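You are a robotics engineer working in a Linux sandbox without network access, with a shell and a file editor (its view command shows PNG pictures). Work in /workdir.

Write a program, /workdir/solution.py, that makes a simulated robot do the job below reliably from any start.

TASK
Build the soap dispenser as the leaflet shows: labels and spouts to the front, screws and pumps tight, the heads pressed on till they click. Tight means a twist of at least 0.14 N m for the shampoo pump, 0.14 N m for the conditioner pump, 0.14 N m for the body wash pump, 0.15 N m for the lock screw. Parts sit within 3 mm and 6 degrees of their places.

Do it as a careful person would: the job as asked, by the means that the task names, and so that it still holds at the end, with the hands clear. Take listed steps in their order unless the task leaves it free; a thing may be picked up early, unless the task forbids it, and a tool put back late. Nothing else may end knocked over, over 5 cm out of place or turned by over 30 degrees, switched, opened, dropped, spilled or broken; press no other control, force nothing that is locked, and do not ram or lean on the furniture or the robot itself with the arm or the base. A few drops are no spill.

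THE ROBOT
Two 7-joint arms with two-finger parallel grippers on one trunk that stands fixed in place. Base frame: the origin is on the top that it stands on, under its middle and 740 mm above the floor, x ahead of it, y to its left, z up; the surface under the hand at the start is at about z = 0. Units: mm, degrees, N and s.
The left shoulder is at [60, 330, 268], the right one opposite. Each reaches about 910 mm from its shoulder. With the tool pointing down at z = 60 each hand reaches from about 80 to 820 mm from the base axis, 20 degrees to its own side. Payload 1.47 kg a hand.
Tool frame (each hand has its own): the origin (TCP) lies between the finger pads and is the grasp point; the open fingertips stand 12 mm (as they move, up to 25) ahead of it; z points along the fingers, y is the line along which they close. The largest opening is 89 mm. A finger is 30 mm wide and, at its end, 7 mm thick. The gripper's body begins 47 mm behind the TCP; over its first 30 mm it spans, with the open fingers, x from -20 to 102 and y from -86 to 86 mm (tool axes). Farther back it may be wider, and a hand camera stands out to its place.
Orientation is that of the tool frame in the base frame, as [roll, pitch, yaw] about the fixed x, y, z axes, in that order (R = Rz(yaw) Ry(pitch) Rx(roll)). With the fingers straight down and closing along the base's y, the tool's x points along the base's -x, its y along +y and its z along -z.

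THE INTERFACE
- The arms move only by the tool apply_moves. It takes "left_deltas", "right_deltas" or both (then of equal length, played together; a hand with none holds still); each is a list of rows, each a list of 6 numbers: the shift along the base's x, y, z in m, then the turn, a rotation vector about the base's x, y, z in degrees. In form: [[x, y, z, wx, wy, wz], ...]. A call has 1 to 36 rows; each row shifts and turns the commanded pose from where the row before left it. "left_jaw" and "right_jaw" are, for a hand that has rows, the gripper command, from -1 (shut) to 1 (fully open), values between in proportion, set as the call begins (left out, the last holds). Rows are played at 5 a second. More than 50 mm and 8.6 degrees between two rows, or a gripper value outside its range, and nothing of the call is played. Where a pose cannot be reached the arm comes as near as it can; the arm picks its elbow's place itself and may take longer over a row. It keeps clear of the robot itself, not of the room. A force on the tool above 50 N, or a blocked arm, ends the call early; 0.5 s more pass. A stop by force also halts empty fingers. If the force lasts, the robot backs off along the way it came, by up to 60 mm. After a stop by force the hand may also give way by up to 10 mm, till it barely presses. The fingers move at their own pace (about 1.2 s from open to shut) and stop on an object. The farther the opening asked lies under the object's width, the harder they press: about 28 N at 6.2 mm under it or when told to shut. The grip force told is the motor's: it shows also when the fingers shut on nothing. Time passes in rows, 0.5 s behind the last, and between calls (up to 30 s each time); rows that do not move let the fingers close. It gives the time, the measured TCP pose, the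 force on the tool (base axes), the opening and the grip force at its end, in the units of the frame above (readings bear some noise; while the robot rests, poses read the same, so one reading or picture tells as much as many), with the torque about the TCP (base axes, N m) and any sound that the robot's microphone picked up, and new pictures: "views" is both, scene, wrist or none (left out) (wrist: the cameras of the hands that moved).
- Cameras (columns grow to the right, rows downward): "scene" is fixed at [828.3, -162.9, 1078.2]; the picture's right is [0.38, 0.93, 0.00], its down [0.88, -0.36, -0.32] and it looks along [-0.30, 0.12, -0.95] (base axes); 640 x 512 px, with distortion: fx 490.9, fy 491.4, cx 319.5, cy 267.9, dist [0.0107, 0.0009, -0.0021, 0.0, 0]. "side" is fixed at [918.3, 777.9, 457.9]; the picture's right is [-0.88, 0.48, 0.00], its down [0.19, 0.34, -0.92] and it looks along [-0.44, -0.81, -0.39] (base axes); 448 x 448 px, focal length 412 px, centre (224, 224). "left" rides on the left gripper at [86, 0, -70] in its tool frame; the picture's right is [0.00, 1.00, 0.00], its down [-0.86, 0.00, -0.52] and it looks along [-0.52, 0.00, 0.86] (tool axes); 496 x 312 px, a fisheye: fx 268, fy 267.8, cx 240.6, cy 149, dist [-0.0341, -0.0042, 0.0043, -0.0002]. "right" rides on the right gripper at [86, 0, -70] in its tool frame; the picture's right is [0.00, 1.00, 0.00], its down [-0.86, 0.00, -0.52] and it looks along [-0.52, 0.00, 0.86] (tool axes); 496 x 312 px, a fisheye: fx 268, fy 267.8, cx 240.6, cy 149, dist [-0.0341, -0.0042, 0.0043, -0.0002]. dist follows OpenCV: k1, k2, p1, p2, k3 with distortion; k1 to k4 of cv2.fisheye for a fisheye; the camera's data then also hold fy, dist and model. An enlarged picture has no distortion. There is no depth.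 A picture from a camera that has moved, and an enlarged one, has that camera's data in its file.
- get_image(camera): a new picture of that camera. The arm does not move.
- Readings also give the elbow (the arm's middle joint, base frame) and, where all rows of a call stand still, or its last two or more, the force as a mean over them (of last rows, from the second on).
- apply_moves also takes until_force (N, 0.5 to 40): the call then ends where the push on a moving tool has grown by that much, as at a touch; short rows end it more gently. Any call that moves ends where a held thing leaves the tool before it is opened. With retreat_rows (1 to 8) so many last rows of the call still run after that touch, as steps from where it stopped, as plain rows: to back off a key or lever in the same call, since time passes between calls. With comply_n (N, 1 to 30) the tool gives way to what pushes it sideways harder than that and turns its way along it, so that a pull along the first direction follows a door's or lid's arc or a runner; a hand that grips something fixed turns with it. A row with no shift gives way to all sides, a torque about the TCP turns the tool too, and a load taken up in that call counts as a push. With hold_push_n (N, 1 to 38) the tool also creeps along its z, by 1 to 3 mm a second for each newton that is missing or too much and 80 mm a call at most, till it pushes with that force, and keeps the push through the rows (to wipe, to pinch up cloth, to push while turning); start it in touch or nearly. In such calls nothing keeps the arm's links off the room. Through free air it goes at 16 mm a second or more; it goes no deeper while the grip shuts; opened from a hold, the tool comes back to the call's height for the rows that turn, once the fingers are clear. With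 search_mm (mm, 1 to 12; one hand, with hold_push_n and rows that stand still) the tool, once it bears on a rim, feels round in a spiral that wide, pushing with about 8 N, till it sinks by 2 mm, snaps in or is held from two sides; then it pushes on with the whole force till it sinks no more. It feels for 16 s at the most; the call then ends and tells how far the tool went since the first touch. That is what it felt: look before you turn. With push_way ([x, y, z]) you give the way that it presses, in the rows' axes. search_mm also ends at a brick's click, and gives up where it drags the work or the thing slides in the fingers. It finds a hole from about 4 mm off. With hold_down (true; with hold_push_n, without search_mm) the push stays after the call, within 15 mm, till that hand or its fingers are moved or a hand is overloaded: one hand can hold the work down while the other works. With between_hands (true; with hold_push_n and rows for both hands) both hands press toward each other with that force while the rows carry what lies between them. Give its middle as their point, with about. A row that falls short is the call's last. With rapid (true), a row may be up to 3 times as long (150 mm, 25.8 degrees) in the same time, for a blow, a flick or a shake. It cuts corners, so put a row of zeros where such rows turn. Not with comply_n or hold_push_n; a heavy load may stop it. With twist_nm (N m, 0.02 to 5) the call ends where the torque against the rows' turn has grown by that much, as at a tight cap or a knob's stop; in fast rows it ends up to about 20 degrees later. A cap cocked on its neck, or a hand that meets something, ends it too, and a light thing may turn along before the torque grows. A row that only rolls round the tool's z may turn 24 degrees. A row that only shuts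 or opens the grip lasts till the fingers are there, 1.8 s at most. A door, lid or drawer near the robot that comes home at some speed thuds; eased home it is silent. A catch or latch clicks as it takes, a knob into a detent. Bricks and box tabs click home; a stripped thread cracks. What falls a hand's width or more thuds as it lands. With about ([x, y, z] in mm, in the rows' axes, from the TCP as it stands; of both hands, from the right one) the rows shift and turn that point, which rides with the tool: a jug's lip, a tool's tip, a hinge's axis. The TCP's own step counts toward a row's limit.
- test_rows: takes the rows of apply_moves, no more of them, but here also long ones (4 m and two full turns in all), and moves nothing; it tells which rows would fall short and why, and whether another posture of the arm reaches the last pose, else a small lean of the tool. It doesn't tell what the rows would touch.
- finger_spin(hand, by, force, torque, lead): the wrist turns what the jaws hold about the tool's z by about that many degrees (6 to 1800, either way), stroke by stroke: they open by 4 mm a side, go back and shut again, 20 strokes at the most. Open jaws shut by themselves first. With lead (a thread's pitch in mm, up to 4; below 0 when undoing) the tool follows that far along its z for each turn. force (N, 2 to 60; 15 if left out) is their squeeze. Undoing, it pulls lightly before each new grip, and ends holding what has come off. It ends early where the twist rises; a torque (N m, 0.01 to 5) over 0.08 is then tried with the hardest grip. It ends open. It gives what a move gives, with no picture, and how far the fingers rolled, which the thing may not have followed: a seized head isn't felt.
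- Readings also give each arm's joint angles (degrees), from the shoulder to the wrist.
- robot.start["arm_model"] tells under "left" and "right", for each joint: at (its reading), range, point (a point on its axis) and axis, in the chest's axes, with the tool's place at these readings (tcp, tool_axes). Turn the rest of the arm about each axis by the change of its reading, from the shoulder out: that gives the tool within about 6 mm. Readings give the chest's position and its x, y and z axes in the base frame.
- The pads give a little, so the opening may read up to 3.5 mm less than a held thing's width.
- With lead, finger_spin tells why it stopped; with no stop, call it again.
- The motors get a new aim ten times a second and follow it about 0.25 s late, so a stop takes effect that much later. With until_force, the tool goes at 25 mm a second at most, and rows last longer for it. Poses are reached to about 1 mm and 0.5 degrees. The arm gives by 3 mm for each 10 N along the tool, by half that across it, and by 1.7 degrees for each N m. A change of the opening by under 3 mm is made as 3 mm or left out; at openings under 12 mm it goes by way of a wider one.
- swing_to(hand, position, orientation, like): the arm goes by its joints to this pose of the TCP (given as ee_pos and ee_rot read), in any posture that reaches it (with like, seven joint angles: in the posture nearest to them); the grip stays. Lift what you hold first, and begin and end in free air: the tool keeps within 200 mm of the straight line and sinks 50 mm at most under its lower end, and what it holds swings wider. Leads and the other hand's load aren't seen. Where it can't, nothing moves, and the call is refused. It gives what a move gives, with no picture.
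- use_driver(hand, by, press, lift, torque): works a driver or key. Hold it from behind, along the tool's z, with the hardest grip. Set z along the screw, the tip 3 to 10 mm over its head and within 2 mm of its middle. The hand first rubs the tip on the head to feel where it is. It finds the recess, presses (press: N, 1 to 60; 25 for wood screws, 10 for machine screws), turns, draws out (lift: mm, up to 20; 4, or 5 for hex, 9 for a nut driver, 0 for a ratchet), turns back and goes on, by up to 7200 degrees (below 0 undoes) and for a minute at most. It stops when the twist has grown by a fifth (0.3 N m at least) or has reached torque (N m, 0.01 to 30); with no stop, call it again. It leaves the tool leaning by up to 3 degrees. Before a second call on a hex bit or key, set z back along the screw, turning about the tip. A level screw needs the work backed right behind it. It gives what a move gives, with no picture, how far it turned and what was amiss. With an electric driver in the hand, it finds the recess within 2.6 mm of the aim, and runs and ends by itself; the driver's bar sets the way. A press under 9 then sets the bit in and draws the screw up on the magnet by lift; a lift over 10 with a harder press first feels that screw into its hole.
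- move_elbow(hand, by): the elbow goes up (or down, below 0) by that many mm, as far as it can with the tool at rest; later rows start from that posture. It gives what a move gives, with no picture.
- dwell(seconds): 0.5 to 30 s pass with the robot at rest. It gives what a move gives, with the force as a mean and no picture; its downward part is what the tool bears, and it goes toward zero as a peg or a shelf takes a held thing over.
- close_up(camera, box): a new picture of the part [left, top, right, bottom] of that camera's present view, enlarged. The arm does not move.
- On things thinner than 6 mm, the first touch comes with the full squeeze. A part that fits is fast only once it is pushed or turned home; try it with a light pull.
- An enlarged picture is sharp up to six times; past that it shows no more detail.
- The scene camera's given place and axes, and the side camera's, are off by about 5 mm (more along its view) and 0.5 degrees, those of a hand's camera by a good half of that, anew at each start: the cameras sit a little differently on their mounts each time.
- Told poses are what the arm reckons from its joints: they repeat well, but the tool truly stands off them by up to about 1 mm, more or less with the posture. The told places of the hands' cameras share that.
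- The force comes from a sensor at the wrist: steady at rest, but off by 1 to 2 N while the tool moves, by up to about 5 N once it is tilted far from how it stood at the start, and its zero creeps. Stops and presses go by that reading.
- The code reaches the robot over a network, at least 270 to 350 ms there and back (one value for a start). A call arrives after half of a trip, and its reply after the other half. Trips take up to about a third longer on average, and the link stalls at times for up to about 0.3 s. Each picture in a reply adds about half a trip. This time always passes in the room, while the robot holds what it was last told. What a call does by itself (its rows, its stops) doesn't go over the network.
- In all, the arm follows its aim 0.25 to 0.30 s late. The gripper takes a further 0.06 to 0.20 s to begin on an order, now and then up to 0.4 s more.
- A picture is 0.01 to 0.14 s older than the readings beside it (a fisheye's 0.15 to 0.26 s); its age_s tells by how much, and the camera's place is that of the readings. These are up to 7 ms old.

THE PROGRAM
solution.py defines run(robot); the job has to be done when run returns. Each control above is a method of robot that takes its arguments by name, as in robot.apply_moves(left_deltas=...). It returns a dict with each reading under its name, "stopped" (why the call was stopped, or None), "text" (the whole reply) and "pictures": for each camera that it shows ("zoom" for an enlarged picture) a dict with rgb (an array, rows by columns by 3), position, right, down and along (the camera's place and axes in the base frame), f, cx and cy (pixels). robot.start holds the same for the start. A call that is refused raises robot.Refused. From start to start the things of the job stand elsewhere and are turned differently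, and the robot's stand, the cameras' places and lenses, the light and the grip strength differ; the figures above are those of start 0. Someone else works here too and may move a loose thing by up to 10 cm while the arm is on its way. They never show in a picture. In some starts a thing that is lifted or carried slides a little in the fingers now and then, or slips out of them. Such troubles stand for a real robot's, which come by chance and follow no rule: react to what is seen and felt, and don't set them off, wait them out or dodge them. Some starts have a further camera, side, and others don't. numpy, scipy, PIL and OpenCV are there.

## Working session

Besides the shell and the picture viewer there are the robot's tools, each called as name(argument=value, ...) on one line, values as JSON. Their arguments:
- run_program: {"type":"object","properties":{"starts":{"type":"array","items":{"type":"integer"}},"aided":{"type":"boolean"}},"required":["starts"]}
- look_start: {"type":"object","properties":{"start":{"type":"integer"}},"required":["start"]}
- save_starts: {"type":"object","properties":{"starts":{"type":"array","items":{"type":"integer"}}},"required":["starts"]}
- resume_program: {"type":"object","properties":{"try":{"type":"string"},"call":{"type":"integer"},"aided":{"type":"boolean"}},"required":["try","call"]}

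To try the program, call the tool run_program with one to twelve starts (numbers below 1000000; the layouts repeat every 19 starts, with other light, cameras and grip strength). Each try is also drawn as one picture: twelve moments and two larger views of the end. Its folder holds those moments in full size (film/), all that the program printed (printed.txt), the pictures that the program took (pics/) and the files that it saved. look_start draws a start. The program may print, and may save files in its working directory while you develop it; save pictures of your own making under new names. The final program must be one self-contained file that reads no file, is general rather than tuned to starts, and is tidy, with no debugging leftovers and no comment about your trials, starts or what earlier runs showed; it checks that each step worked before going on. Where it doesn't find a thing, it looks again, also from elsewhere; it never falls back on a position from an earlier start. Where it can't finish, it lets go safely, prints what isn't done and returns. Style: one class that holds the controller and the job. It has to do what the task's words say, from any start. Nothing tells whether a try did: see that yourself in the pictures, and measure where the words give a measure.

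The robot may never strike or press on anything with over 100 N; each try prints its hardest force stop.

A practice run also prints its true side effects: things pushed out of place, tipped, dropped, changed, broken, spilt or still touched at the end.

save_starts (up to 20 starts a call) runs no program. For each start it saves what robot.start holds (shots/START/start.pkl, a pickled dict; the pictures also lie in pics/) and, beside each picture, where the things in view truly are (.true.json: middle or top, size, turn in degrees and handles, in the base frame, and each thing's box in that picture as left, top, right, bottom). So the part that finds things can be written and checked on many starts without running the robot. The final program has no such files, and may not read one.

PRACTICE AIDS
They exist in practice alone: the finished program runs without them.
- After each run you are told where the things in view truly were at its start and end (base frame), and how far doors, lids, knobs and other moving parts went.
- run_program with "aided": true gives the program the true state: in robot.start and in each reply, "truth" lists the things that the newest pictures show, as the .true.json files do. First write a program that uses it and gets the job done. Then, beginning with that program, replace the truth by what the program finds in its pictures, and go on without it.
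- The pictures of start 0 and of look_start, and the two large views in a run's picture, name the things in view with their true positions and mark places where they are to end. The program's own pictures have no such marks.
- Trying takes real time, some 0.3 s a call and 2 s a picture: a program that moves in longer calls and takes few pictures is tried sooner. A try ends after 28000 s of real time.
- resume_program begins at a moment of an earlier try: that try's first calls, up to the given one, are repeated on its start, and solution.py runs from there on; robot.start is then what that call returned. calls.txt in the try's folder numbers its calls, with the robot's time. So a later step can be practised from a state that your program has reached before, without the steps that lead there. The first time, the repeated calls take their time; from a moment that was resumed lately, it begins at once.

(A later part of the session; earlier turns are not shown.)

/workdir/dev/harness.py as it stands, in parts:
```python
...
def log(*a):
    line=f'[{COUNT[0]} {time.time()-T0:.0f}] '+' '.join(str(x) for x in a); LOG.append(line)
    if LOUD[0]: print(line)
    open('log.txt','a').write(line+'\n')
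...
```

run_program(starts=[0,1,3,4,10,5,21,25,26,27,28], aided=true)

```text
start 0: the program ran to its end; ended at 197 s after 49 calls; force stops 0; side effects: disp key is still touched; picture: runs/012_start0/film.png
truly, at the start (base frame, mm): dispenser stand middle [496.0, 10.0, 58.0], turned 102.0 degrees; shampoo flask middle [408.0, -251.0, 67.0], turned 83.0 degrees; body wash flask middle [397.0, -335.0, 67.0], turned 83.0 degrees; conditioner flask middle [386.0, -419.0, 67.0], turned 83.0 degrees; drip grid middle [553.0, 265.0, 16.0], turned 93.0 degrees; bottle yoke middle [491.0, -347.0, 17.0], turned 83.0 degrees; drip pan middle [566.0, -357.0, 11.0], turned 83.0 degrees; shampoo pump middle [392.0, 298.0, 81.0], turned 93.0 degrees; body wash pump middle [395.0, 242.0, 81.0], turned 93.0 degrees; conditioner pump middle [390.0, 354.0, 81.0], turned 93.0 degrees; shampoo pump head middle [474.0, 366.0, 13.0], turned -175.0 degrees; conditioner pump head middle [488.0, 217.0, 13.0], turned 93.0 degrees; lock screw middle [603.0, 349.0, 16.0], turned 93.0 degrees; body wash pump head middle [486.0, 277.0, 13.0], turned 93.0 degrees; lock screw middle [605.0, 305.0, 16.0], turned 93.0 degrees; pump tray middle [497.0, 302.0, 58.0], turned 93.0 degrees
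truly, at the end (base frame, mm): dispenser stand middle [495.0, 12.0, 58.0], turned 102.0 degrees; shampoo flask middle [408.0, -251.0, 67.0], turned 83.0 degrees; body wash flask middle [397.0, -335.0, 67.0], turned 83.0 degrees; conditioner flask middle [386.0, -419.0, 67.0], turned 83.0 degrees; drip grid middle [553.0, 265.0, 16.0], turned 93.0 degrees; bottle yoke middle [491.0, -347.0, 17.0], turned 83.0 degrees; drip pan middle [566.0, -357.0, 11.0], turned 83.0 degrees; shampoo pump middle [392.0, 298.0, 81.0], turned 93.0 degrees; body wash pump middle [395.0, 242.0, 81.0], turned 93.0 degrees; conditioner pump middle [390.0, 354.0, 81.0], turned 93.0 degrees; shampoo pump head middle [474.0, 366.0, 13.0], turned -175.0 degrees; conditioner pump head middle [488.0, 217.0, 13.0], turned 93.0 degrees; lock screw middle [603.0, 349.0, 16.0], turned 93.0 degrees; body wash pump head middle [486.0, 277.0, 13.0], turned 93.0 degrees; lock screw middle [454.0, 110.0, 121.0], turned 72.0 degrees; hex key middle [456.0, 109.0, 204.0], turned -25.0 degrees

start 1: the program ran to its end; ended at 293 s after 70 calls; force stops 0; side effects: disp tray b is still touched; picture: runs/012_start1/film.png
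truly, at the start (base frame, mm): dispenser stand middle [492.0, 5.0, 58.0], turned 111.0 degrees; shampoo flask middle [398.0, -224.0, 67.0], turned 89.0 degrees; body wash flask middle [398.0, -309.0, 67.0], turned 89.0 degrees; conditioner flask middle [397.0, -394.0, 67.0], turned 89.0 degrees; drip grid middle [551.0, 257.0, 16.0], turned 88.0 degrees; bottle yoke middle [493.0, -310.0, 17.0], turned 89.0 degrees; drip pan middle [568.0, -311.0, 11.0], turned 89.0 degrees; shampoo pump middle [394.0, 303.0, 81.0], turned 88.0 degrees; body wash pump middle [392.0, 247.0, 81.0], turned 88.0 degrees; conditioner pump middle [396.0, 359.0, 81.0], turned 88.0 degrees; shampoo pump head middle [488.0, 334.0, 13.0], turned 88.0 degrees; conditioner pump head middle [483.0, 214.0, 13.0], turned 88.0 degrees; lock screw middle [608.0, 337.0, 16.0], turned 88.0 degrees; body wash pump head middle [485.0, 274.0, 13.0], turned 88.0 degrees; lock screw middle [607.0, 293.0, 16.0], turned 88.0 degrees; pump tray middle [499.0, 299.0, 58.0], turned 88.0 degrees
truly, at the end (base frame, mm): dispenser stand middle [492.0, 5.0, 58.0], turned 111.0 degrees; shampoo flask middle [496.0, -60.0, 73.0], turned 111.0 degrees; body wash flask middle [398.0, -309.0, 67.0], turned 89.0 degrees; conditioner flask middle [397.0, -394.0, 67.0], turned 89.0 degrees; drip grid middle [551.0, 257.0, 15.0], turned 88.0 degrees; bottle yoke middle [493.0, -310.0, 17.0], turned 89.0 degrees; drip pan middle [568.0, -311.0, 11.0], turned 89.0 degrees; shampoo pump middle [496.0, -60.0, 89.0], turned 109.0 degrees; body wash pump middle [392.0, 247.0, 80.0], turned 88.0 degrees; conditioner pump middle [396.0, 359.0, 80.0], turned 88.0 degrees; shampoo pump head middle [488.0, 334.0, 13.0],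 turned 88.0 degrees; conditioner pump head middle [483.0, 214.0, 13.0], turned 88.0 degrees; lock screw middle [608.0, 337.0, 16.0], turned 88.0 degrees; body wash pump head middle [485.0, 274.0, 13.0], turned 88.0 degrees; lock screw middle [607.0, 293.0, 16.0], turned 88.0 degrees; pump tray middle [499.0, 299.0, 58.0], turned 88.0 degrees
Traceback (most recent call last):
  File "solution.py", line 985, in run
    try: f(robot)
         ~^^^^^^^
  File "solution.py", line 1033, in run
    hand,hold,st=b.plan('orange head',[seat]); b.take(h,'orange head',hold); b.insert(h,inv(b.pose_of('orange pump'))@st,0,'orange pump'); b.checkpoint('head over')
                                               ~~~~~~^^^^^^^^^^^^^^^^^^^^^^
  File "solution.py", line 879, in take
    raise Failed("touched")
<run_path>.Failed: touched

start 3: the program ran to its end; ended at 337 s after 89 calls; force stops 0; side effects: none; picture: runs/012_start3/film.png
truly, at the start (base frame, mm): dispenser stand middle [449.0, 70.0, 58.0], turned 9.0 degrees; shampoo flask middle [387.0, -220.0, 67.0], turned 90.0 degrees; body wash flask middle [387.0, -305.0, 67.0], turned 90.0 degrees; conditioner flask middle [387.0, -390.0, 67.0], turned 90.0 degrees; drip grid middle [537.0, 269.0, 16.0], turned 89.0 degrees; bottle yoke middle [482.0, -305.0, 17.0], turned 90.0 degrees; drip pan middle [557.0, -305.0, 11.0], turned 90.0 degrees; shampoo pump middle [379.0, 311.0, 81.0], turned 89.0 degrees; body wash pump middle [378.0, 255.0, 81.0], turned 89.0 degrees; conditioner pump middle [380.0, 367.0, 81.0], turned 89.0 degrees; shampoo pump head middle [472.0, 345.0, 13.0], turned 89.0 degrees; conditioner pump head middle [470.0, 225.0, 13.0], turned 89.0 degrees; lock screw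 middle [592.0, 350.0, 16.0], turned 89.0 degrees; body wash pump head middle [471.0, 285.0, 13.0], turned 89.0 degrees; lock screw middle [643.0, 336.0, 4.0], turned 127.0 degrees; pump tray middle [484.0, 309.0, 58.0], turned 89.0 degrees
truly, at the end (base frame, mm): dispenser stand middle [449.0, 70.0, 58.0], turned 9.0 degrees; shampoo flask middle [385.0, 79.0, 73.0], turned 9.0 degrees; body wash flask middle [387.0, -305.0, 67.0], turned 90.0 degrees; conditioner flask middle [387.0, -390.0, 67.0], turned 90.0 degrees; drip grid middle [537.0, 269.0, 16.0], turned 89.0 degrees; bottle yoke middle [482.0, -305.0, 17.0], turned 90.0 degrees; drip pan middle [557.0, -305.0, 11.0], turned 90.0 degrees; shampoo pump middle [385.0, 79.0, 89.0], turned 92.0 degrees; body wash pump middle [378.0, 255.0, 81.0], turned 89.0 degrees; conditioner pump middle [380.0, 367.0, 81.0], turned 89.0 degrees; shampoo pump head middle [466.0, -65.0, 9.0], turned -145.0 degrees; conditioner pump head middle [470.0, 225.0, 13.0], turned 89.0 degrees; lock screw middle [592.0, 350.0, 16.0], turned 89.0 degrees; body wash pump head middle [471.0, 285.0, 13.0], turned 89.0 degrees; lock screw middle [643.0, 336.0, 4.0], turned 127.0 degrees; soap dispenser leaflet middle [210.0, 0.0, 133.0], turned 90.0 degrees

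start 4: the program ran to its end; ended at 260 s after 50 calls; force stops 0; side effects: disp key is still touched; picture: runs/012_start4/film.png
truly, at the start (base frame, mm): dispenser stand middle [460.0, 23.0, 58.0], turned 22.0 degrees; shampoo flask middle [386.0, -178.0, 67.0], turned 94.0 degrees; body wash flask middle [392.0, -263.0, 67.0], turned 94.0 degrees; conditioner flask middle [398.0, -348.0, 67.0], turned 94.0 degrees; drip grid middle [533.0, 318.0, 16.0], turned 88.0 degrees; bottle yoke middle [486.0, -256.0, 17.0], turned 94.0 degrees; drip pan middle [561.0, -251.0, 11.0], turned 94.0 degrees; shampoo pump middle [375.0, 363.0, 81.0], turned 88.0 degrees; body wash pump middle [373.0, 307.0, 81.0], turned 88.0 degrees; conditioner pump middle [377.0, 419.0, 81.0], turned 88.0 degrees; shampoo pump head middle [469.0, 395.0, 13.0], turned 88.0 degrees; conditioner pump head middle [465.0, 275.0, 13.0], turned 88.0 degrees; lock screw middle [589.0, 398.0, 16.0], turned 88.0 degrees; body wash pump head middle [467.0, 335.0, 13.0], turned 88.0 degrees; lock screw middle [588.0, 354.0, 16.0], turned 88.0 degrees; pump tray middle [480.0, 359.0, 58.0], turned 88.0 degrees
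truly, at the end (base frame, mm): dispenser stand middle [460.0, 25.0, 58.0], turned 23.0 degrees; shampoo flask middle [386.0, -178.0, 67.0], turned 94.0 degrees; body wash flask middle [392.0, -263.0, 67.0], turned 94.0 degrees; conditioner flask middle [398.0, -348.0, 67.0], turned 94.0 degrees; drip grid middle [533.0, 318.0, 16.0], turned 88.0 degrees; bottle yoke middle [486.0, -256.0, 17.0], turned 94.0 degrees; drip pan middle [561.0, -251.0, 11.0], turned 94.0 degrees; shampoo pump middle [375.0, 363.0, 81.0], turned 88.0 degrees; body wash pump middle [373.0, 307.0, 81.0], turned 88.0 degrees; conditioner pump middle [377.0, 419.0, 81.0], turned 88.0 degrees; shampoo pump head middle [469.0, 395.0, 13.0], turned 88.0 degrees; conditioner pump head middle [465.0, 275.0, 13.0], turned 88.0 degrees; lock screw middle [589.0, 398.0, 16.0], turned 88.0 degrees; body wash pump head middle [467.0, 335.0, 13.0], turned 88.0 degrees; lock screw middle [548.0, 83.0, 120.0], turned -129.0 degrees; hex key middle [551.0, 81.0, 203.0], turned 27.0 degrees

start 10: the program ran to its end; ended at 72 s after 18 calls; force stops 1, the hardest at 50 N; side effects: disp shampoo pump is still touched; picture: runs/012_start10/film.png
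truly, at the start (base frame, mm): dispenser stand middle [557.0, -82.0, 58.0], turned -82.0 degrees; shampoo flask middle [449.0, -331.0, 67.0], turned 93.0 degrees; body wash flask middle [452.0, -416.0, 67.0], turned 93.0 degrees; conditioner flask middle [456.0, -501.0, 67.0], turned 93.0 degrees; drip grid middle [578.0, 171.0, 16.0], turned 91.0 degrees; bottle yoke middle [547.0, -411.0, 17.0], turned 93.0 degrees; drip pan middle [622.0, -408.0, 11.0], turned 93.0 degrees; shampoo pump middle [419.0, 209.0, 81.0], turned 91.0 degrees; body wash pump middle [419.0, 153.0, 81.0], turned 91.0 degrees; conditioner pump middle [418.0, 265.0, 81.0], turned 91.0 degrees; shampoo pump head middle [511.0, 245.0, 13.0], turned 91.0 degrees; conditioner pump head middle [512.0, 125.0, 13.0], turned 91.0 degrees; lock screw middle [645.0, 251.0, 16.0], turned -171.0 degrees; body wash pump head middle [511.0, 185.0, 13.0], turned 91.0 degrees; lock screw middle [632.0, 209.0, 16.0], turned 91.0 degrees; soap dispenser leaflet middle [255.0, -68.0, 133.0], turned 91.0 degrees
truly, at the end (base frame, mm): dispenser stand middle [557.0, -82.0, 58.0], turned -82.0 degrees; shampoo flask middle [449.0, -331.0, 67.0], turned 93.0 degrees; body wash flask middle [452.0, -416.0, 67.0], turned 93.0 degrees; conditioner flask middle [456.0, -501.0, 67.0], turned 93.0 degrees; drip grid middle [580.0, 169.0, 16.0], turned 91.0 degrees; bottle yoke middle [547.0, -411.0, 17.0], turned 93.0 degrees; drip pan middle [622.0, -408.0, 11.0], turned 93.0 degrees; shampoo pump middle [422.0, 204.0, 80.0], turned 91.0 degrees; body wash pump middle [421.0, 151.0, 81.0], turned 91.0 degrees; conditioner pump middle [419.0, 262.0, 81.0], turned 91.0 degrees; shampoo pump head middle [512.0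, 243.0, 13.0], turned 91.0 degrees; conditioner pump head middle [514.0, 123.0, 13.0], turned 91.0 degrees; lock screw middle [647.0, 248.0, 16.0], turned -171.0 degrees; body wash pump head middle [513.0, 183.0, 13.0], turned 91.0 degrees; lock screw middle [633.0, 207.0, 16.0], turned 91.0 degrees; pump tray middle [525.0, 207.0, 58.0], turned 91.0 degrees
Traceback (most recent call last):
  File "solution.py", line 985, in run
    try: f(robot)
         ~^^^^^^^
  File "solution.py", line 1040, in run
    p=S@flat(-60,-75,0,90)@shift(z=3+25)@downward(90); b.travel(h,shift(z=30)@p,0); b.reach(h,p)
                                                       ~~~~~~~~^^^^^^^^^^^^^^^^^^^
  File "solution.py", line 688, in travel
    self.reach(hand, *poses, goal, step=48, opening=opening)
    ~~~~~~~~~~^^^^^^^^^^^^^^^^^^^^^^^^^^^^^^^^^^^^^^^^^^^^^^
  File "solution.py", line 662, in reach
    raise Failed(f"the {hand} hand was stopped: {self.state['stopped']}")
<run_path>.Failed: the left hand was stopped: stopped in row 13 (left hand): the force on the tool passed its limit at 50 N (the readings are from after the stop); the commanded pose is now the measured one

start 5: the program ran to its end; ended at 311 s after 101 calls; force stops 0; side effects: none; picture: runs/012_start5/film.png
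truly, at the start (base frame, mm): dispenser stand middle [478.0, -14.0, 58.0], turned -83.0 degrees; shampoo flask middle [405.0, -233.0, 67.0], turned 83.0 degrees; body wash flask middle [394.0, -318.0, 67.0], turned 83.0 degrees; conditioner flask middle [383.0, -402.0, 67.0], turned 83.0 degrees; drip grid middle [542.0, 254.0, 16.0], turned 86.0 degrees; bottle yoke middle [489.0, -330.0, 17.0], turned 83.0 degrees; drip pan middle [563.0, -340.0, 11.0], turned 83.0 degrees; shampoo pump middle [387.0, 306.0, 81.0], turned 86.0 degrees; body wash pump middle [382.0, 250.0, 81.0], turned 86.0 degrees; conditioner pump middle [391.0, 362.0, 81.0], turned 86.0 degrees; shampoo pump head middle [482.0, 334.0, 13.0], turned 86.0 degrees; conditioner pump head middle [472.0, 214.0, 13.0], turned 86.0 degrees; lock screw middle [602.0, 331.0, 16.0], turned 86.0 degrees; body wash pump head middle [477.0, 274.0, 13.0], turned 86.0 degrees; lock screw middle [599.0, 287.0, 16.0], turned 86.0 degrees; pump tray middle [491.0, 298.0, 58.0], turned 86.0 degrees
truly, at the end (base frame, mm): dispenser stand middle [478.0, -14.0, 58.0], turned -83.0 degrees; shampoo flask middle [491.0, 50.0, 73.0], turned -83.0 degrees; body wash flask middle [505.0, -73.0, 73.0], turned -83.0 degrees; conditioner flask middle [499.0, -12.0, 73.0], turned -83.0 degrees; drip grid middle [444.0, -18.0, 26.0], turned 97.0 degrees; bottle yoke middle [489.0, -330.0, 17.0], turned 83.0 degrees; drip pan middle [445.0, -18.0, 17.0], turned 97.0 degrees; shampoo pump middle [387.0, 306.0, 81.0], turned 86.0 degrees; body wash pump middle [382.0, 250.0, 81.0], turned 86.0 degrees; conditioner pump middle [391.0, 362.0, 81.0], turned 86.0 degrees; shampoo pump head middle [482.0, 334.0, 13.0],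 turned 86.0 degrees; conditioner pump head middle [472.0, 214.0, 13.0], turned 86.0 degrees; lock screw middle [602.0, 331.0, 16.0], turned 86.0 degrees; body wash pump head middle [477.0, 274.0, 13.0], turned 86.0 degrees; lock screw middle [599.0, 287.0, 16.0], turned 86.0 degrees; bottle tray middle [474.0, -328.0, 7.0], turned 83.0 degrees
Traceback (most recent call last):
  File "solution.py", line 985, in run
    try: f(robot)
         ~^^^^^^^
  File "solution.py", line 1048, in run
    b.mount('yoke',both(shift(0,POCKET_Y,POST_TOP)),20); b.checkpoint('yoke')
    ~~~~~~~^^^^^^^^^^^^^^^^^^^^^^^^^^^^^^^^^^^^^^^^^^^^
  File "solution.py", line 912, in mount
    hand, hold, seat = self.plan(name, [stand @ seat for seat in seats])
                       ~~~~~~~~~^^^^^^^^^^^^^^^^^^^^^^^^^^^^^^^^^^^^^^^^
  File "solution.py", line 867, in plan
    raise Failed(f"no grip for the {name}")
<run_path>.Failed: no grip for the yoke

start 21: the program ran to its end; ended at 296 s after 100 calls; force stops 0; side effects: none; picture: runs/012_start21/film.png
truly, at the start (base frame, mm): dispenser stand middle [488.0, -3.0, 58.0], turned 22.0 degrees; shampoo flask middle [399.0, -240.0, 67.0], turned 92.0 degrees; body wash flask middle [403.0, -325.0, 67.0], turned 92.0 degrees; conditioner flask middle [407.0, -410.0, 67.0], turned 92.0 degrees; drip grid middle [537.0, 270.0, 16.0], turned 91.0 degrees; bottle yoke middle [498.0, -321.0, 17.0], turned 92.0 degrees; drip pan middle [573.0, -318.0, 11.0], turned 92.0 degrees; shampoo pump middle [378.0, 306.0, 81.0], turned 91.0 degrees; body wash pump middle [379.0, 250.0, 81.0], turned 91.0 degrees; conditioner pump middle [376.0, 362.0, 81.0], turned 91.0 degrees; shampoo pump head middle [469.0, 343.0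, 13.0], turned 91.0 degrees; conditioner pump head middle [472.0, 223.0, 13.0], turned 91.0 degrees; lock screw middle [590.0, 353.0, 16.0], turned 91.0 degrees; body wash pump head middle [471.0, 283.0, 13.0], turned 91.0 degrees; lock screw middle [607.0, 307.0, 8.0], turned -35.0 degrees; soap dispenser leaflet middle [206.0, -5.0, 133.0], turned 84.0 degrees
truly, at the end (base frame, mm): dispenser stand middle [488.0, -3.0, 58.0], turned 22.0 degrees; shampoo flask middle [417.0, -10.0, 76.0], turned 22.0 degrees; body wash flask middle [531.0, 36.0, 75.0], turned 22.0 degrees; conditioner flask middle [474.0, 13.0, 75.0], turned 22.0 degrees; drip grid middle [501.0, -35.0, 26.0], turned -158.0 degrees; bottle yoke middle [498.0, -321.0, 17.0], turned 92.0 degrees; drip pan middle [500.0, -35.0, 17.0], turned -158.0 degrees; shampoo pump middle [378.0, 306.0, 81.0], turned 91.0 degrees; body wash pump middle [379.0, 250.0, 81.0], turned 91.0 degrees; conditioner pump middle [376.0, 362.0, 81.0], turned 91.0 degrees; shampoo pump head middle [469.0, 343.0, 13.0], turned 91.0 degrees; conditioner pump head middle [472.0, 223.0, 13.0], turned 91.0 degrees; lock screw middle [590.0, 353.0, 16.0], turned 91.0 degrees; body wash pump head middle [471.0, 283.0, 13.0], turned 91.0 degrees; lock screw middle [607.0, 307.0, 8.0], turned -35.0 degrees; pump tray middle [482.0, 309.0, 58.0], turned 91.0 degrees
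Traceback (most recent call last):
  File "solution.py", line 985, in run
    try: f(robot)
         ~^^^^^^^
  File "solution.py", line 1048, in run
    b.mount('yoke',both(shift(0,POCKET_Y,POST_TOP)),20); b.checkpoint('yoke')
    ~~~~~~~^^^^^^^^^^^^^^^^^^^^^^^^^^^^^^^^^^^^^^^^^^^^
  File "solution.py", line 912, in mount
    hand, hold, seat = self.plan(name, [stand @ seat for seat in seats])
                       ~~~~~~~~~^^^^^^^^^^^^^^^^^^^^^^^^^^^^^^^^^^^^^^^^
  File "solution.py", line 867, in plan
    raise Failed(f"no grip for the {name}")
<run_path>.Failed: no grip for the yoke

start 25: the program ran to its end; ended at 143 s after 30 calls; force stops 0; side effects: none; picture: runs/012_start25/film.png
truly, at the start (base frame, mm): dispenser stand middle [537.0, -1.0, 58.0], turned 110.0 degrees; shampoo flask middle [449.0, -242.0, 67.0], turned 85.0 degrees; body wash flask middle [442.0, -327.0, 67.0], turned 85.0 degrees; conditioner flask middle [435.0, -412.0, 67.0], turned 85.0 degrees; drip grid middle [581.0, 256.0, 16.0], turned 87.0 degrees; bottle yoke middle [537.0, -335.0, 17.0], turned 85.0 degrees; drip pan middle [611.0, -341.0, 11.0], turned 85.0 degrees; shampoo pump middle [425.0, 305.0, 81.0], turned 87.0 degrees; body wash pump middle [422.0, 249.0, 81.0], turned 87.0 degrees; conditioner pump middle [428.0, 361.0, 81.0], turned 87.0 degrees; shampoo pump head middle [519.0, 335.0, 13.0], turned 87.0 degrees; conditioner pump head middle [512.0, 215.0, 13.0], turned 87.0 degrees; body wash pump head middle [505.0, 273.0, 13.0], turned -123.0 degrees; lock screw middle [653.0, 295.0, 16.0], turned 61.0 degrees; soap dispenser leaflet middle [256.0, -18.0, 133.0], turned 90.0 degrees; pump tray middle [530.0, 299.0, 58.0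], turned 87.0 degrees
truly, at the end (base frame, mm): dispenser stand middle [537.0, -1.0, 58.0], turned 110.0 degrees; shampoo flask middle [449.0, -242.0, 67.0], turned 85.0 degrees; body wash flask middle [442.0, -327.0, 67.0], turned 85.0 degrees; conditioner flask middle [435.0, -412.0, 67.0], turned 85.0 degrees; drip grid middle [581.0, 256.0, 16.0], turned 87.0 degrees; bottle yoke middle [537.0, -335.0, 17.0], turned 85.0 degrees; drip pan middle [611.0, -341.0, 11.0], turned 85.0 degrees; shampoo pump middle [425.0, 305.0, 81.0], turned 87.0 degrees; body wash pump middle [422.0, 249.0, 81.0], turned 87.0 degrees; conditioner pump middle [428.0, 361.0, 81.0], turned 87.0 degrees; shampoo pump head middle [519.0, 335.0, 13.0], turned 87.0 degrees; conditioner pump head middle [512.0, 215.0, 13.0], turned 87.0 degrees; lock screw middle [640.0, 335.0, 16.0], turned 87.0 degrees; body wash pump head middle [505.0, 273.0, 13.0], turned -123.0 degrees; lock screw middle [653.0, 295.0, 16.0], turned 61.0 degrees; soap dispenser leaflet middle [247.0, -19.0, 133.0], turned 91.0 degrees
Traceback (most recent call last):
  File "solution.py", line 985, in run
    try: f(robot)
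         ~^^^^^^^
  File "solution.py", line 1044, in run
    b.mount('pan',both(shift(0,PAN_Y,PLATE)),3.3); b.checkpoint('pan')
    ~~~~~~~^^^^^^^^^^^^^^^^^^^^^^^^^^^^^^^^^^^^^^
  File "solution.py", line 916, in mount
    self.take(hand, name, hold)
    ~~~~~~~~~^^^^^^^^^^^^^^^^^^
  File "solution.py", line 879, in take
    raise Failed("touched")
<run_path>.Failed: touched

start 26: the program ran to its end; ended at 182 s after 48 calls; force stops 0; side effects: none; picture: runs/012_start26/film.png
truly, at the start (base frame, mm): dispenser stand middle [503.0, -38.0, 58.0], turned -155.0 degrees; shampoo flask middle [394.0, -235.0, 67.0], turned 95.0 degrees; body wash flask middle [401.0, -320.0, 67.0], turned 95.0 degrees; conditioner flask middle [408.0, -405.0, 67.0], turned 95.0 degrees; drip grid middle [548.0, 261.0, 16.0], turned 86.0 degrees; bottle yoke middle [496.0, -312.0, 17.0], turned 95.0 degrees; drip pan middle [570.0, -306.0, 11.0], turned 95.0 degrees; shampoo pump middle [392.0, 312.0, 81.0], turned 86.0 degrees; body wash pump middle [388.0, 256.0, 81.0], turned 86.0 degrees; conditioner pump middle [396.0, 368.0, 81.0], turned 86.0 degrees; shampoo pump head middle [486.0, 340.0, 13.0], turned 86.0 degrees; conditioner pump head middle [478.0, 221.0, 13.0], turned 86.0 degrees; lock screw middle [607.0, 339.0, 16.0], turned 86.0 degrees; body wash pump head middle [490.0, 284.0, 13.0], turned 139.0 degrees; lock screw middle [604.0, 295.0, 16.0], turned 86.0 degrees; pump tray middle [497.0, 305.0, 58.0], turned 86.0 degrees
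truly, at the end (base frame, mm): dispenser stand middle [503.0, -38.0, 58.0], turned -155.0 degrees; shampoo flask middle [394.0, -235.0, 67.0], turned 95.0 degrees; body wash flask middle [401.0, -320.0, 67.0], turned 95.0 degrees; conditioner flask middle [408.0, -405.0, 67.0], turned 95.0 degrees; drip grid middle [547.0, 261.0, 16.0], turned 86.0 degrees; bottle yoke middle [496.0, -312.0, 17.0], turned 95.0 degrees; drip pan middle [489.0, -7.0, 17.0], turned -155.0 degrees; shampoo pump middle [392.0, 312.0, 81.0], turned 86.0 degrees; body wash pump middle [388.0, 256.0, 81.0], turned 86.0 degrees; conditioner pump middle [396.0, 368.0, 81.0], turned 86.0 degrees; shampoo pump head middle [486.0, 340.0, 13.0], turned 86.0 degrees; conditioner pump head middle [478.0, 221.0, 13.0], turned 86.0 degrees; lock screw middle [607.0, 339.0, 16.0], turned 86.0 degrees; body wash pump head middle [490.0, 284.0, 13.0], turned 139.0 degrees; lock screw middle [604.0, 295.0, 16.0], turned 86.0 degrees; pump tray middle [497.0, 305.0, 58.0], turned 86.0 degrees
Traceback (most recent call last):
  File "solution.py", line 985, in run
    try: f(robot)
         ~^^^^^^^
  File "solution.py", line 1045, in run
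    b.mount('grid',both(shift(0,PAN_Y,PLATE+PAN_FLOOR)),10); b.checkpoint('grid')
    ~~~~~~~^^^^^^^^^^^^^^^^^^^^^^^^^^^^^^^^^^^^^^^^^^^^^^^^
  File "solution.py", line 916, in mount
    self.take(hand, name, hold)
    ~~~~~~~~~^^^^^^^^^^^^^^^^^^
  File "solution.py", line 883, in take
    self.reach(hand, shift(z=20) @ goal, step=5)
    ~~~~~~~~~~^^^^^^^^^^^^^^^^^^^^^^^^^^^^^^^^^^
  File "solution.py", line 662, in reach
    raise Failed(f"the {hand} hand was stopped: {self.state['stopped']}")
<run_path>.Failed: the left hand was stopped: stopped in row 6 (left hand): the held thing left the tool; the commanded pose is now the measured one

start 27: the program ran to its end; ended at 300 s after 100 calls; force stops 0; side effects: none; picture: runs/012_start27/film.png
truly, at the start (base frame, mm): dispenser stand middle [484.0, 55.0, 58.0], turned 145.0 degrees; shampoo flask middle [383.0, -190.0, 67.0], turned 89.0 degrees; body wash flask middle [381.0, -275.0, 67.0], turned 89.0 degrees; conditioner flask middle [379.0, -360.0, 67.0], turned 89.0 degrees; drip grid middle [541.0, 313.0, 16.0], turned 90.0 degrees; bottle yoke middle [476.0, -277.0, 17.0], turned 89.0 degrees; drip pan middle [551.0, -279.0, 11.0], turned 89.0 degrees; shampoo pump middle [382.0, 354.0, 81.0], turned 90.0 degrees; body wash pump middle [382.0, 298.0, 81.0], turned 90.0 degrees; conditioner pump middle [382.0, 410.0, 81.0], turned 90.0 degrees; shampoo pump head middle [475.0, 388.0, 13.0], turned 90.0 degrees; conditioner pump head middle [474.0, 268.0, 13.0], turned 90.0 degrees; lock screw middle [595.0, 395.0, 16.0], turned 90.0 degrees; body wash pump head middle [474.0, 328.0, 13.0], turned 90.0 degrees; lock screw middle [578.0, 351.0, 8.0], turned 45.0 degrees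; soap dispenser leaflet middle [210.0, 50.0, 133.0], turned 90.0 degrees
truly, at the end (base frame, mm): dispenser stand middle [484.0, 55.0, 58.0], turned 145.0 degrees; shampoo flask middle [525.0, 1.0, 74.0], turned 145.0 degrees; body wash flask middle [439.0, 62.0, 76.0], turned 145.0 degrees; conditioner flask middle [481.0, 32.0, 76.0], turned 145.0 degrees; drip grid middle [504.0, 83.0, 26.0], turned 145.0 degrees; bottle yoke middle [476.0, -277.0, 17.0], turned 89.0 degrees; drip pan middle [504.0, 83.0, 17.0], turned -35.0 degrees; shampoo pump middle [382.0, 354.0, 81.0], turned 90.0 degrees; body wash pump middle [382.0, 298.0, 81.0], turned 90.0 degrees; conditioner pump middle [382.0, 410.0, 81.0], turned 90.0 degrees; shampoo pump head middle [475.0, 388.0, 13.0], turned 90.0 degrees; conditioner pump head middle [474.0, 268.0, 13.0], turned 90.0 degrees; lock screw middle [595.0, 395.0, 16.0], turned 90.0 degrees; body wash pump head middle [474.0, 328.0, 13.0], turned 90.0 degrees; lock screw middle [578.0, 351.0, 8.0], turned 44.0 degrees; soap dispenser leaflet middle [212.0, 51.0, 133.0], turned 90.0 degrees
Traceback (most recent call last):
  File "solution.py", line 985, in run
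    try: f(robot)
         ~^^^^^^^
  File "solution.py", line 1048, in run
    b.mount('yoke',both(shift(0,POCKET_Y,POST_TOP)),20); b.checkpoint('yoke')
    ~~~~~~~^^^^^^^^^^^^^^^^^^^^^^^^^^^^^^^^^^^^^^^^^^^^
  File "solution.py", line 912, in mount
    hand, hold, seat = self.plan(name, [stand @ seat for seat in seats])
                       ~~~~~~~~~^^^^^^^^^^^^^^^^^^^^^^^^^^^^^^^^^^^^^^^^
  File "solution.py", line 867, in plan
    raise Failed(f"no grip for the {name}")
<run_path>.Failed: no grip for the yoke

start 28: the program ran to its end; ended at 285 s after 94 calls; force stops 1, the hardest at 54 N; side effects: disp wash is still touched; picture: runs/012_start28/film.png
truly, at the start (base frame, mm): dispenser stand middle [561.0, 32.0, 58.0], turned 153.0 degrees; shampoo flask middle [453.0, -185.0, 67.0], turned 92.0 degrees; body wash flask middle [456.0, -269.0, 67.0], turned 92.0 degrees; conditioner flask middle [459.0, -354.0, 67.0], turned 92.0 degrees; drip grid middle [598.0, 315.0, 16.0], turned 93.0 degrees; bottle yoke middle [551.0, -266.0, 17.0], turned 92.0 degrees; drip pan middle [626.0, -264.0, 11.0], turned 92.0 degrees; shampoo pump middle [437.0, 347.0, 81.0], turned 93.0 degrees; body wash pump middle [439.0, 291.0, 81.0], turned 93.0 degrees; conditioner pump middle [434.0, 403.0, 81.0], turned 93.0 degrees; shampoo pump head middle [528.0, 387.0, 13.0], turned 93.0 degrees; conditioner pump head middle [533.0, 267.0, 13.0], turned 93.0 degrees; lock screw middle [648.0, 399.0, 16.0], turned 93.0 degrees; body wash pump head middle [531.0, 320.0, 13.0], turned 151.0 degrees; lock screw middle [650.0, 355.0, 16.0], turned 93.0 degrees; soap dispenser leaflet middle [263.0, 83.0, 133.0], turned 86.0 degrees
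truly, at the end (base frame, mm): dispenser stand middle [561.0, 32.0, 58.0], turned 153.0 degrees; shampoo flask middle [607.0, -14.0, 73.0], turned 153.0 degrees; body wash flask middle [502.0, 46.0, 143.0], turned 153.0 degrees; conditioner flask middle [521.0, 28.0, 48.0], turned 153.0 degrees; drip grid middle [576.0, 62.0, 31.0], turned 153.0 degrees; bottle yoke middle [551.0, -266.0, 17.0], turned 92.0 degrees; drip pan middle [577.0, 62.0, 17.0], turned -27.0 degrees; shampoo pump middle [437.0, 347.0, 81.0], turned 93.0 degrees; body wash pump middle [439.0, 291.0, 81.0], turned 93.0 degrees; conditioner pump middle [434.0, 403.0, 81.0], turned 93.0 degrees; shampoo pump head middle [528.0, 387.0, 13.0], turned 93.0 degrees; conditioner pump head middle [533.0, 267.0, 13.0], turned 93.0 degrees; lock screw middle [648.0, 399.0, 16.0], turned 93.0 degrees; body wash pump head middle [531.0, 320.0, 13.0], turned 151.0 degrees; lock screw middle [650.0, 355.0, 16.0], turned 93.0 degrees; soap dispenser leaflet middle [263.0, 83.0, 133.0], turned 86.0 degrees
       ~~~~~~~^^^^^^^^^^^^^^^^^^^^^^^^^^^^^^^^^^^^^^^^^^^^^^^^^
  File "solution.py", line 917, in mount
    self.insert(hand, inv(stand) @ seat, depth)
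    ~~~~~~~~~~~^^^^^^^^^^^^^^^^^^^^^^^^^^^^^^^^
  File "solution.py", line 893, in insert
    self.travel(hand, shift(z=depth + 35) @ self.pose_of(target) @ seat @ inv(grip))
    ~~~~~~~~~~~^^^^^^^^^^^^^^^^^^^^^^^^^^^^^^^^^^^^^^^^^^^^^^^^^^^^^^^^^^^^^^^^^^^^^
  File "solution.py", line 688, in travel
    self.reach(hand, *poses, goal, step=48, opening=opening)
    ~~~~~~~~~~^^^^^^^^^^^^^^^^^^^^^^^^^^^^^^^^^^^^^^^^^^^^^^
  File "solution.py", line 662, in reach
    raise Failed(f"the {hand} hand was stopped: {self.state['stopped']}")
<run_path>.Failed: the right hand was stopped: stopped in row 3 (right hand): the force on the tool passed its limit at 54 N (the readings are from after the stop); the commanded pose is now the measured one
```

```bash
cd /workdir; cat > lg.sh <<'E'
#!/bin/bash
# ./lg.sh RUN START [from call] [to call] [width]
awk -v a=${3:-0} -v b=${4:-99999} '{n=$1; gsub(/\[/,"",n); if ($1 ~ /^\[/) c=n+0; if (c>=a && c<=b) print}' runs/$1_start$2/log.txt | sed -E "s/ +/ /g; s/\[ /[/g; s/ \]/]/g; s/'(left|right)_jaw': (-?[0-9]\.[0-9]{1,2})[0-9]*/jaw \2/; s/'hand': '[a-z]*',? ?//; s/^\[([0-9]+) [0-9]+\]/\1/" | cut -c1-${5:-260}
E
chmod +x lg.sh; ./lg.sh 012 4 18 99 330
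```

```text
18 fit9 SCREW [588.26 354.71 4. 27.92 0.] d [-3.8 -0.36 0. 0. 0. 0.] score 0.92 0.3s
19 l 2 t80 [587.9 355.2 69.8] y28 l0.3 F [-0.7 0.1 0.] T [-0.01 -0.07 0.01] gap 24.0 0.2 J [4, 23, -7, 114, 5, 43, 22] 
20 l 7 {'until_force': 6} t82 [588.4 355.3 47.8] y28 l0.2 F [-0.2 0.4 -0.2] T [-0.07 -0.03 0.01] gap 24.0 0.0 J [4, 26, -7, 114, 5, 40, 22] 
21 TRUE screw [([588.0, 354.0, 16.0], 1)]
21 l 3 {jaw -1.0} t84 [588.4 355.3 47.9] y28 l0.2 F [-0.3 0.3 -0.2] T [-0.05 -0.04 0.01] gap 10.0 27.8 J [4, 26, -7, 114, 5, 40, 22] 
22 TRUE screw [([588.0, 354.0, 36.0], 1)]
22 l 6 t86 [589.1 354.8 68.3] y28 l0.2 F [-0.3 0.3 -0.2] T [-0.04 -0.04 0.01] gap 10.0 28.1 J [4, 24, -7, 114, 5, 42, 22] 
23 TRUE screw [([549.0, 80.0, 162.0], 1)]
23 l 13 t90 [550.6 80.6 194.3] y-38 l0.3 F [-0.1 0.3 -0.1] T [-0.05 -0.01 0.01] gap 10.0 28.1 J [18, 17, 11, 101, -3, 62, -9] 
24 fit10 ? [550.3 80.45 172.1 -38.47 0.66] d [-0.02 -0.21 0.01 -0.46 -0.07 -0.] score 0.75 0.2s
24 fit11 ? [549.3 81.3 172.07 -38.45 2.58] d [-1.33 -0.17 -0.03 -0.54 2.26 0.04] score 0.91 0.3s
25 fit12 STAND [459.21 23.62 -0.07 21.57 0.] d [-1.26 0.72 -0.07 0. 0. 0.01] score 0.88 2.1s
26 TRUE screw [([550.0, 80.0, 131.0], 3)]
26 l 5 t94 [549.9 80.5 163.4] y-38 l2.6 F [-0.3 0.2 -0.2] T [-0.04 -0.04 0.02] gap 10.0 28.0 J [18, 17, 10, 107, -4, 54, -9] 
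27 TRUE screw [([550.0, 80.0, 127.0], 2)]
27 l 9 {'until_force': 4.0} t97 [549.9 80.6 159.] y-38 l2.5 F [-0.3 0.2 0.6] T [-0.03 -0.04 0.01] gap 10.0 27.8 J [18, 18, 10, 107, -4, 53, -9] stopped in row 6 ( 
27 short a screw 4.9
28 TRUE screw [([549.0, 81.0, 121.0], 0)]
28 l 3 {'hold_push_n': 8, 'search_mm': 3} t102 [549.7 81.5 153.3] y-39 l2.0 F [-0.1 0.2 0.7] T [-0.02 -0.02 -0.01] gap 8.9 27.5 J [17, 18, 11, 107, -4, 53, -10] stopped in row 3 ( {'the left tool went since the first touch': [-1.2, 1.7, -5.8]}
28 TEXT the left tool went since the first touch: [-1.2, 1.7, -5.8] / stopped in row 3 (left hand): it sank and bears again, or is held from two sides; the commanded pose is now the measured one
29 l 3 {jaw -0.55} t104 [549.6 81.5 153.3] y-39 l2.1 F [-0.2 0.4 -0.1] T [-0.06 -0.02 0.01] gap 20.0 0.1 J [17, 18, 11, 107, -4, 53, -10] 
30 l 5 t106 [549.5 81.5 198.6] y-39 l2.1 F [-0.1 0.2 -0.2] T [-0.04 0. 0.01] gap 20.0 0.1 J [17, 15, 11, 104, -3, 60, -10] 
31 fit13 SCREW [547.86 82.38 107.04 -39.18 0.69] d [-1.33 -0.01 -2.02 0. -0. 0.] score 0.93 1.5s
31 CHECKPOINT screw in post
31 plan key left 0.33 180
32 l 20 {jaw -0.29} t112 [595.7 449.9 165.9] y88 l0.2 F [0. 0.1 -0.2] T [-0.02 0.01 0.01] gap 30.8 0.0 J [1, 19, -15, 104, 6, 58, 72] 
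33 fit14 KEY [590.99 447.25 4. -91.8 0.] d [2.13 -4.45 0. 0. 0. -0.02] score 0.67 1.2s
34 l 2 t115 [591.3 446.8 143.8] y88 l0.3 F [-0.1 0.3 0.1] T [-0.05 -0.01 0.02] gap 30.8 0.1 J [1, 20, -15, 107, 6, 55, 71] 
35 l 7 {'until_force': 6} t117 [591. 447.1 121.4] y88 l0.3 F [-0.3 0.2 0.] T [-0.04 -0.04 0.02] gap 30.8 0.1 J [1, 22, -15, 108, 7, 52, 71] 
36 l 3 {jaw -1.0} t119 [591.1 447.1 121.5] y88 l0.3 F [-0.3 0.3 0.1] T [-0.05 -0.02 0.02] gap 18.1 27.6 J [1, 22, -15, 108, 7, 52, 71] 
37 TRUE hex key [591.0, 446.0, 80.0] 88.0 tilt 0
37 l 7 t121 [591.3 447.1 141.7] y88 l0.3 F [-0.2 0.3 -0.6] T [-0.05 -0.02 0.01] gap 18.1 28.3 J [1, 20, -15, 107, 6, 54, 71] 
38 TRUE hex key [591.0, 446.0, 110.0] 88.0 tilt 0
38 l 3 t123 [591.6 446.6 171.8] y88 l0.3 F [-0.3 0.3 -0.5] T [-0.04 -0.05 0.01] gap 18.1 28.4 J [1, 18, -15, 104, 6, 59, 72] 
39 TRUE hex key [548.0, 80.0, 216.0] -38.0 tilt 0
39 l 20 t128 [549.3 80.6 277.5] y-38 l0.2 F [-0.1 0.2 -0.8] T [-0.05 -0.02 0.01] gap 18.1 28.2 J [18, 14, 11, 91, -3, 75, -9] 
40 fit15 ? [549.05 80.67 254.52 141.7 0.2] d [0.15 0.07 0.02 0.04 0.03 0.01] score 0.72 0.3s
40 fit16 ? [549.61 80.27 255.93 141.7 1.31] d [-0.53 0.04 1.43 0.1 1.54 0.01] score 0.77 0.9s
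41 TRUE hex key [549.0, 81.0, 196.0] -38.0 tilt 0
41 l 5 t131 [550. 81.5 257.4] y-38 l0.2 F [-0.2 0.2 -0.7] T [-0.04 -0.03 0.01] gap 18.1 27.6 J [18, 15, 11, 94, -3, 72, -9] 
41 CHECKPOINT key over
43 TRUE hex key [548.0, 81.0, 189.0] -178.0 tilt 0
43 TRUE screw [([549.0, 81.0, 120.0], 0)]
43 l use_driver {'by': 3000, 'press': 10, 'lift': 5, 'torque': 0.28} t190 [547.7 81.2 250.4] y182 l0.3 F [0.3 -0.1 -0.9] T [0.01 0.05 0.01] gap 18.1 27.6 J [3, 16, 28, 95, -8, 71, -146] {'turned': 461.0}
43 TEXT turned: 461.0
44 TRUE hex key [547.0, 81.0, 190.0] -178.0 tilt 0
45 TRUE hex key [550.0, 81.0, 189.0] -178.0 tilt 0
45 l 3 t192 [549.9 81.7 250.6] y182 l0.2 F [0.2 0.1 -0.8] T [-0.01 0.03 0.01] gap 18.1 27.6 J [3, 16, 28, 95, -8, 71, -146] 
46 TRUE dispenser stand [460.0, 25.0, 58.0] 23.0 tilt 0
46 TRUE hex key [552.0, 81.0, 188.0] 27.0 tilt 1
46 TRUE screw [([548.0, 83.0, 120.0], 0)]
46 l use_driver {'by': 3000, 'press': 10, 'lift': 5, 'torque': 0.28} t255 [553.3 81.9 248.6] y28 l0.1 F [-0.1 0.1 0.] T [-0.02 -0.02 0.01] gap 18.1 27.7 J [20, 15, 7, 95, -2, 70, 56] the bit has found {'turned': 0.0}
46 TEXT turned: 0.0 / stopped: the bit has found no recess
47 CHECKPOINT driven
48 TRUE hex key [551.0, 81.0, 203.0] 27.0 tilt 1
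48 l 7 t258 [552.8 82.1 264.] y28 l0.1 F [-0.1 0.4 -0.9] T [-0.07 0. 0.01] gap 18.1 27.6 J [20, 15, 7, 93, -2, 73, 56] 
49 fit17 ? [552.48 81.92 241.1 -152.48 0.75] d [0.29 -0.04 0.01 -0.23 -0.8 -0.05] score 0.80 0.1s
49 fit18 ? [553.53 82.5 244.63 -152.51 2.18] d [-0.91 -0.06 3.53 -0.17 -2.25 -0.08] score 0.79 0.2s
50 fit19 SCREW [547.7 83.23 105.98 -39.18 0.69] d [-1.98 0.57 -3.07 0. -0. 0.] score 0.91 0.1s
```

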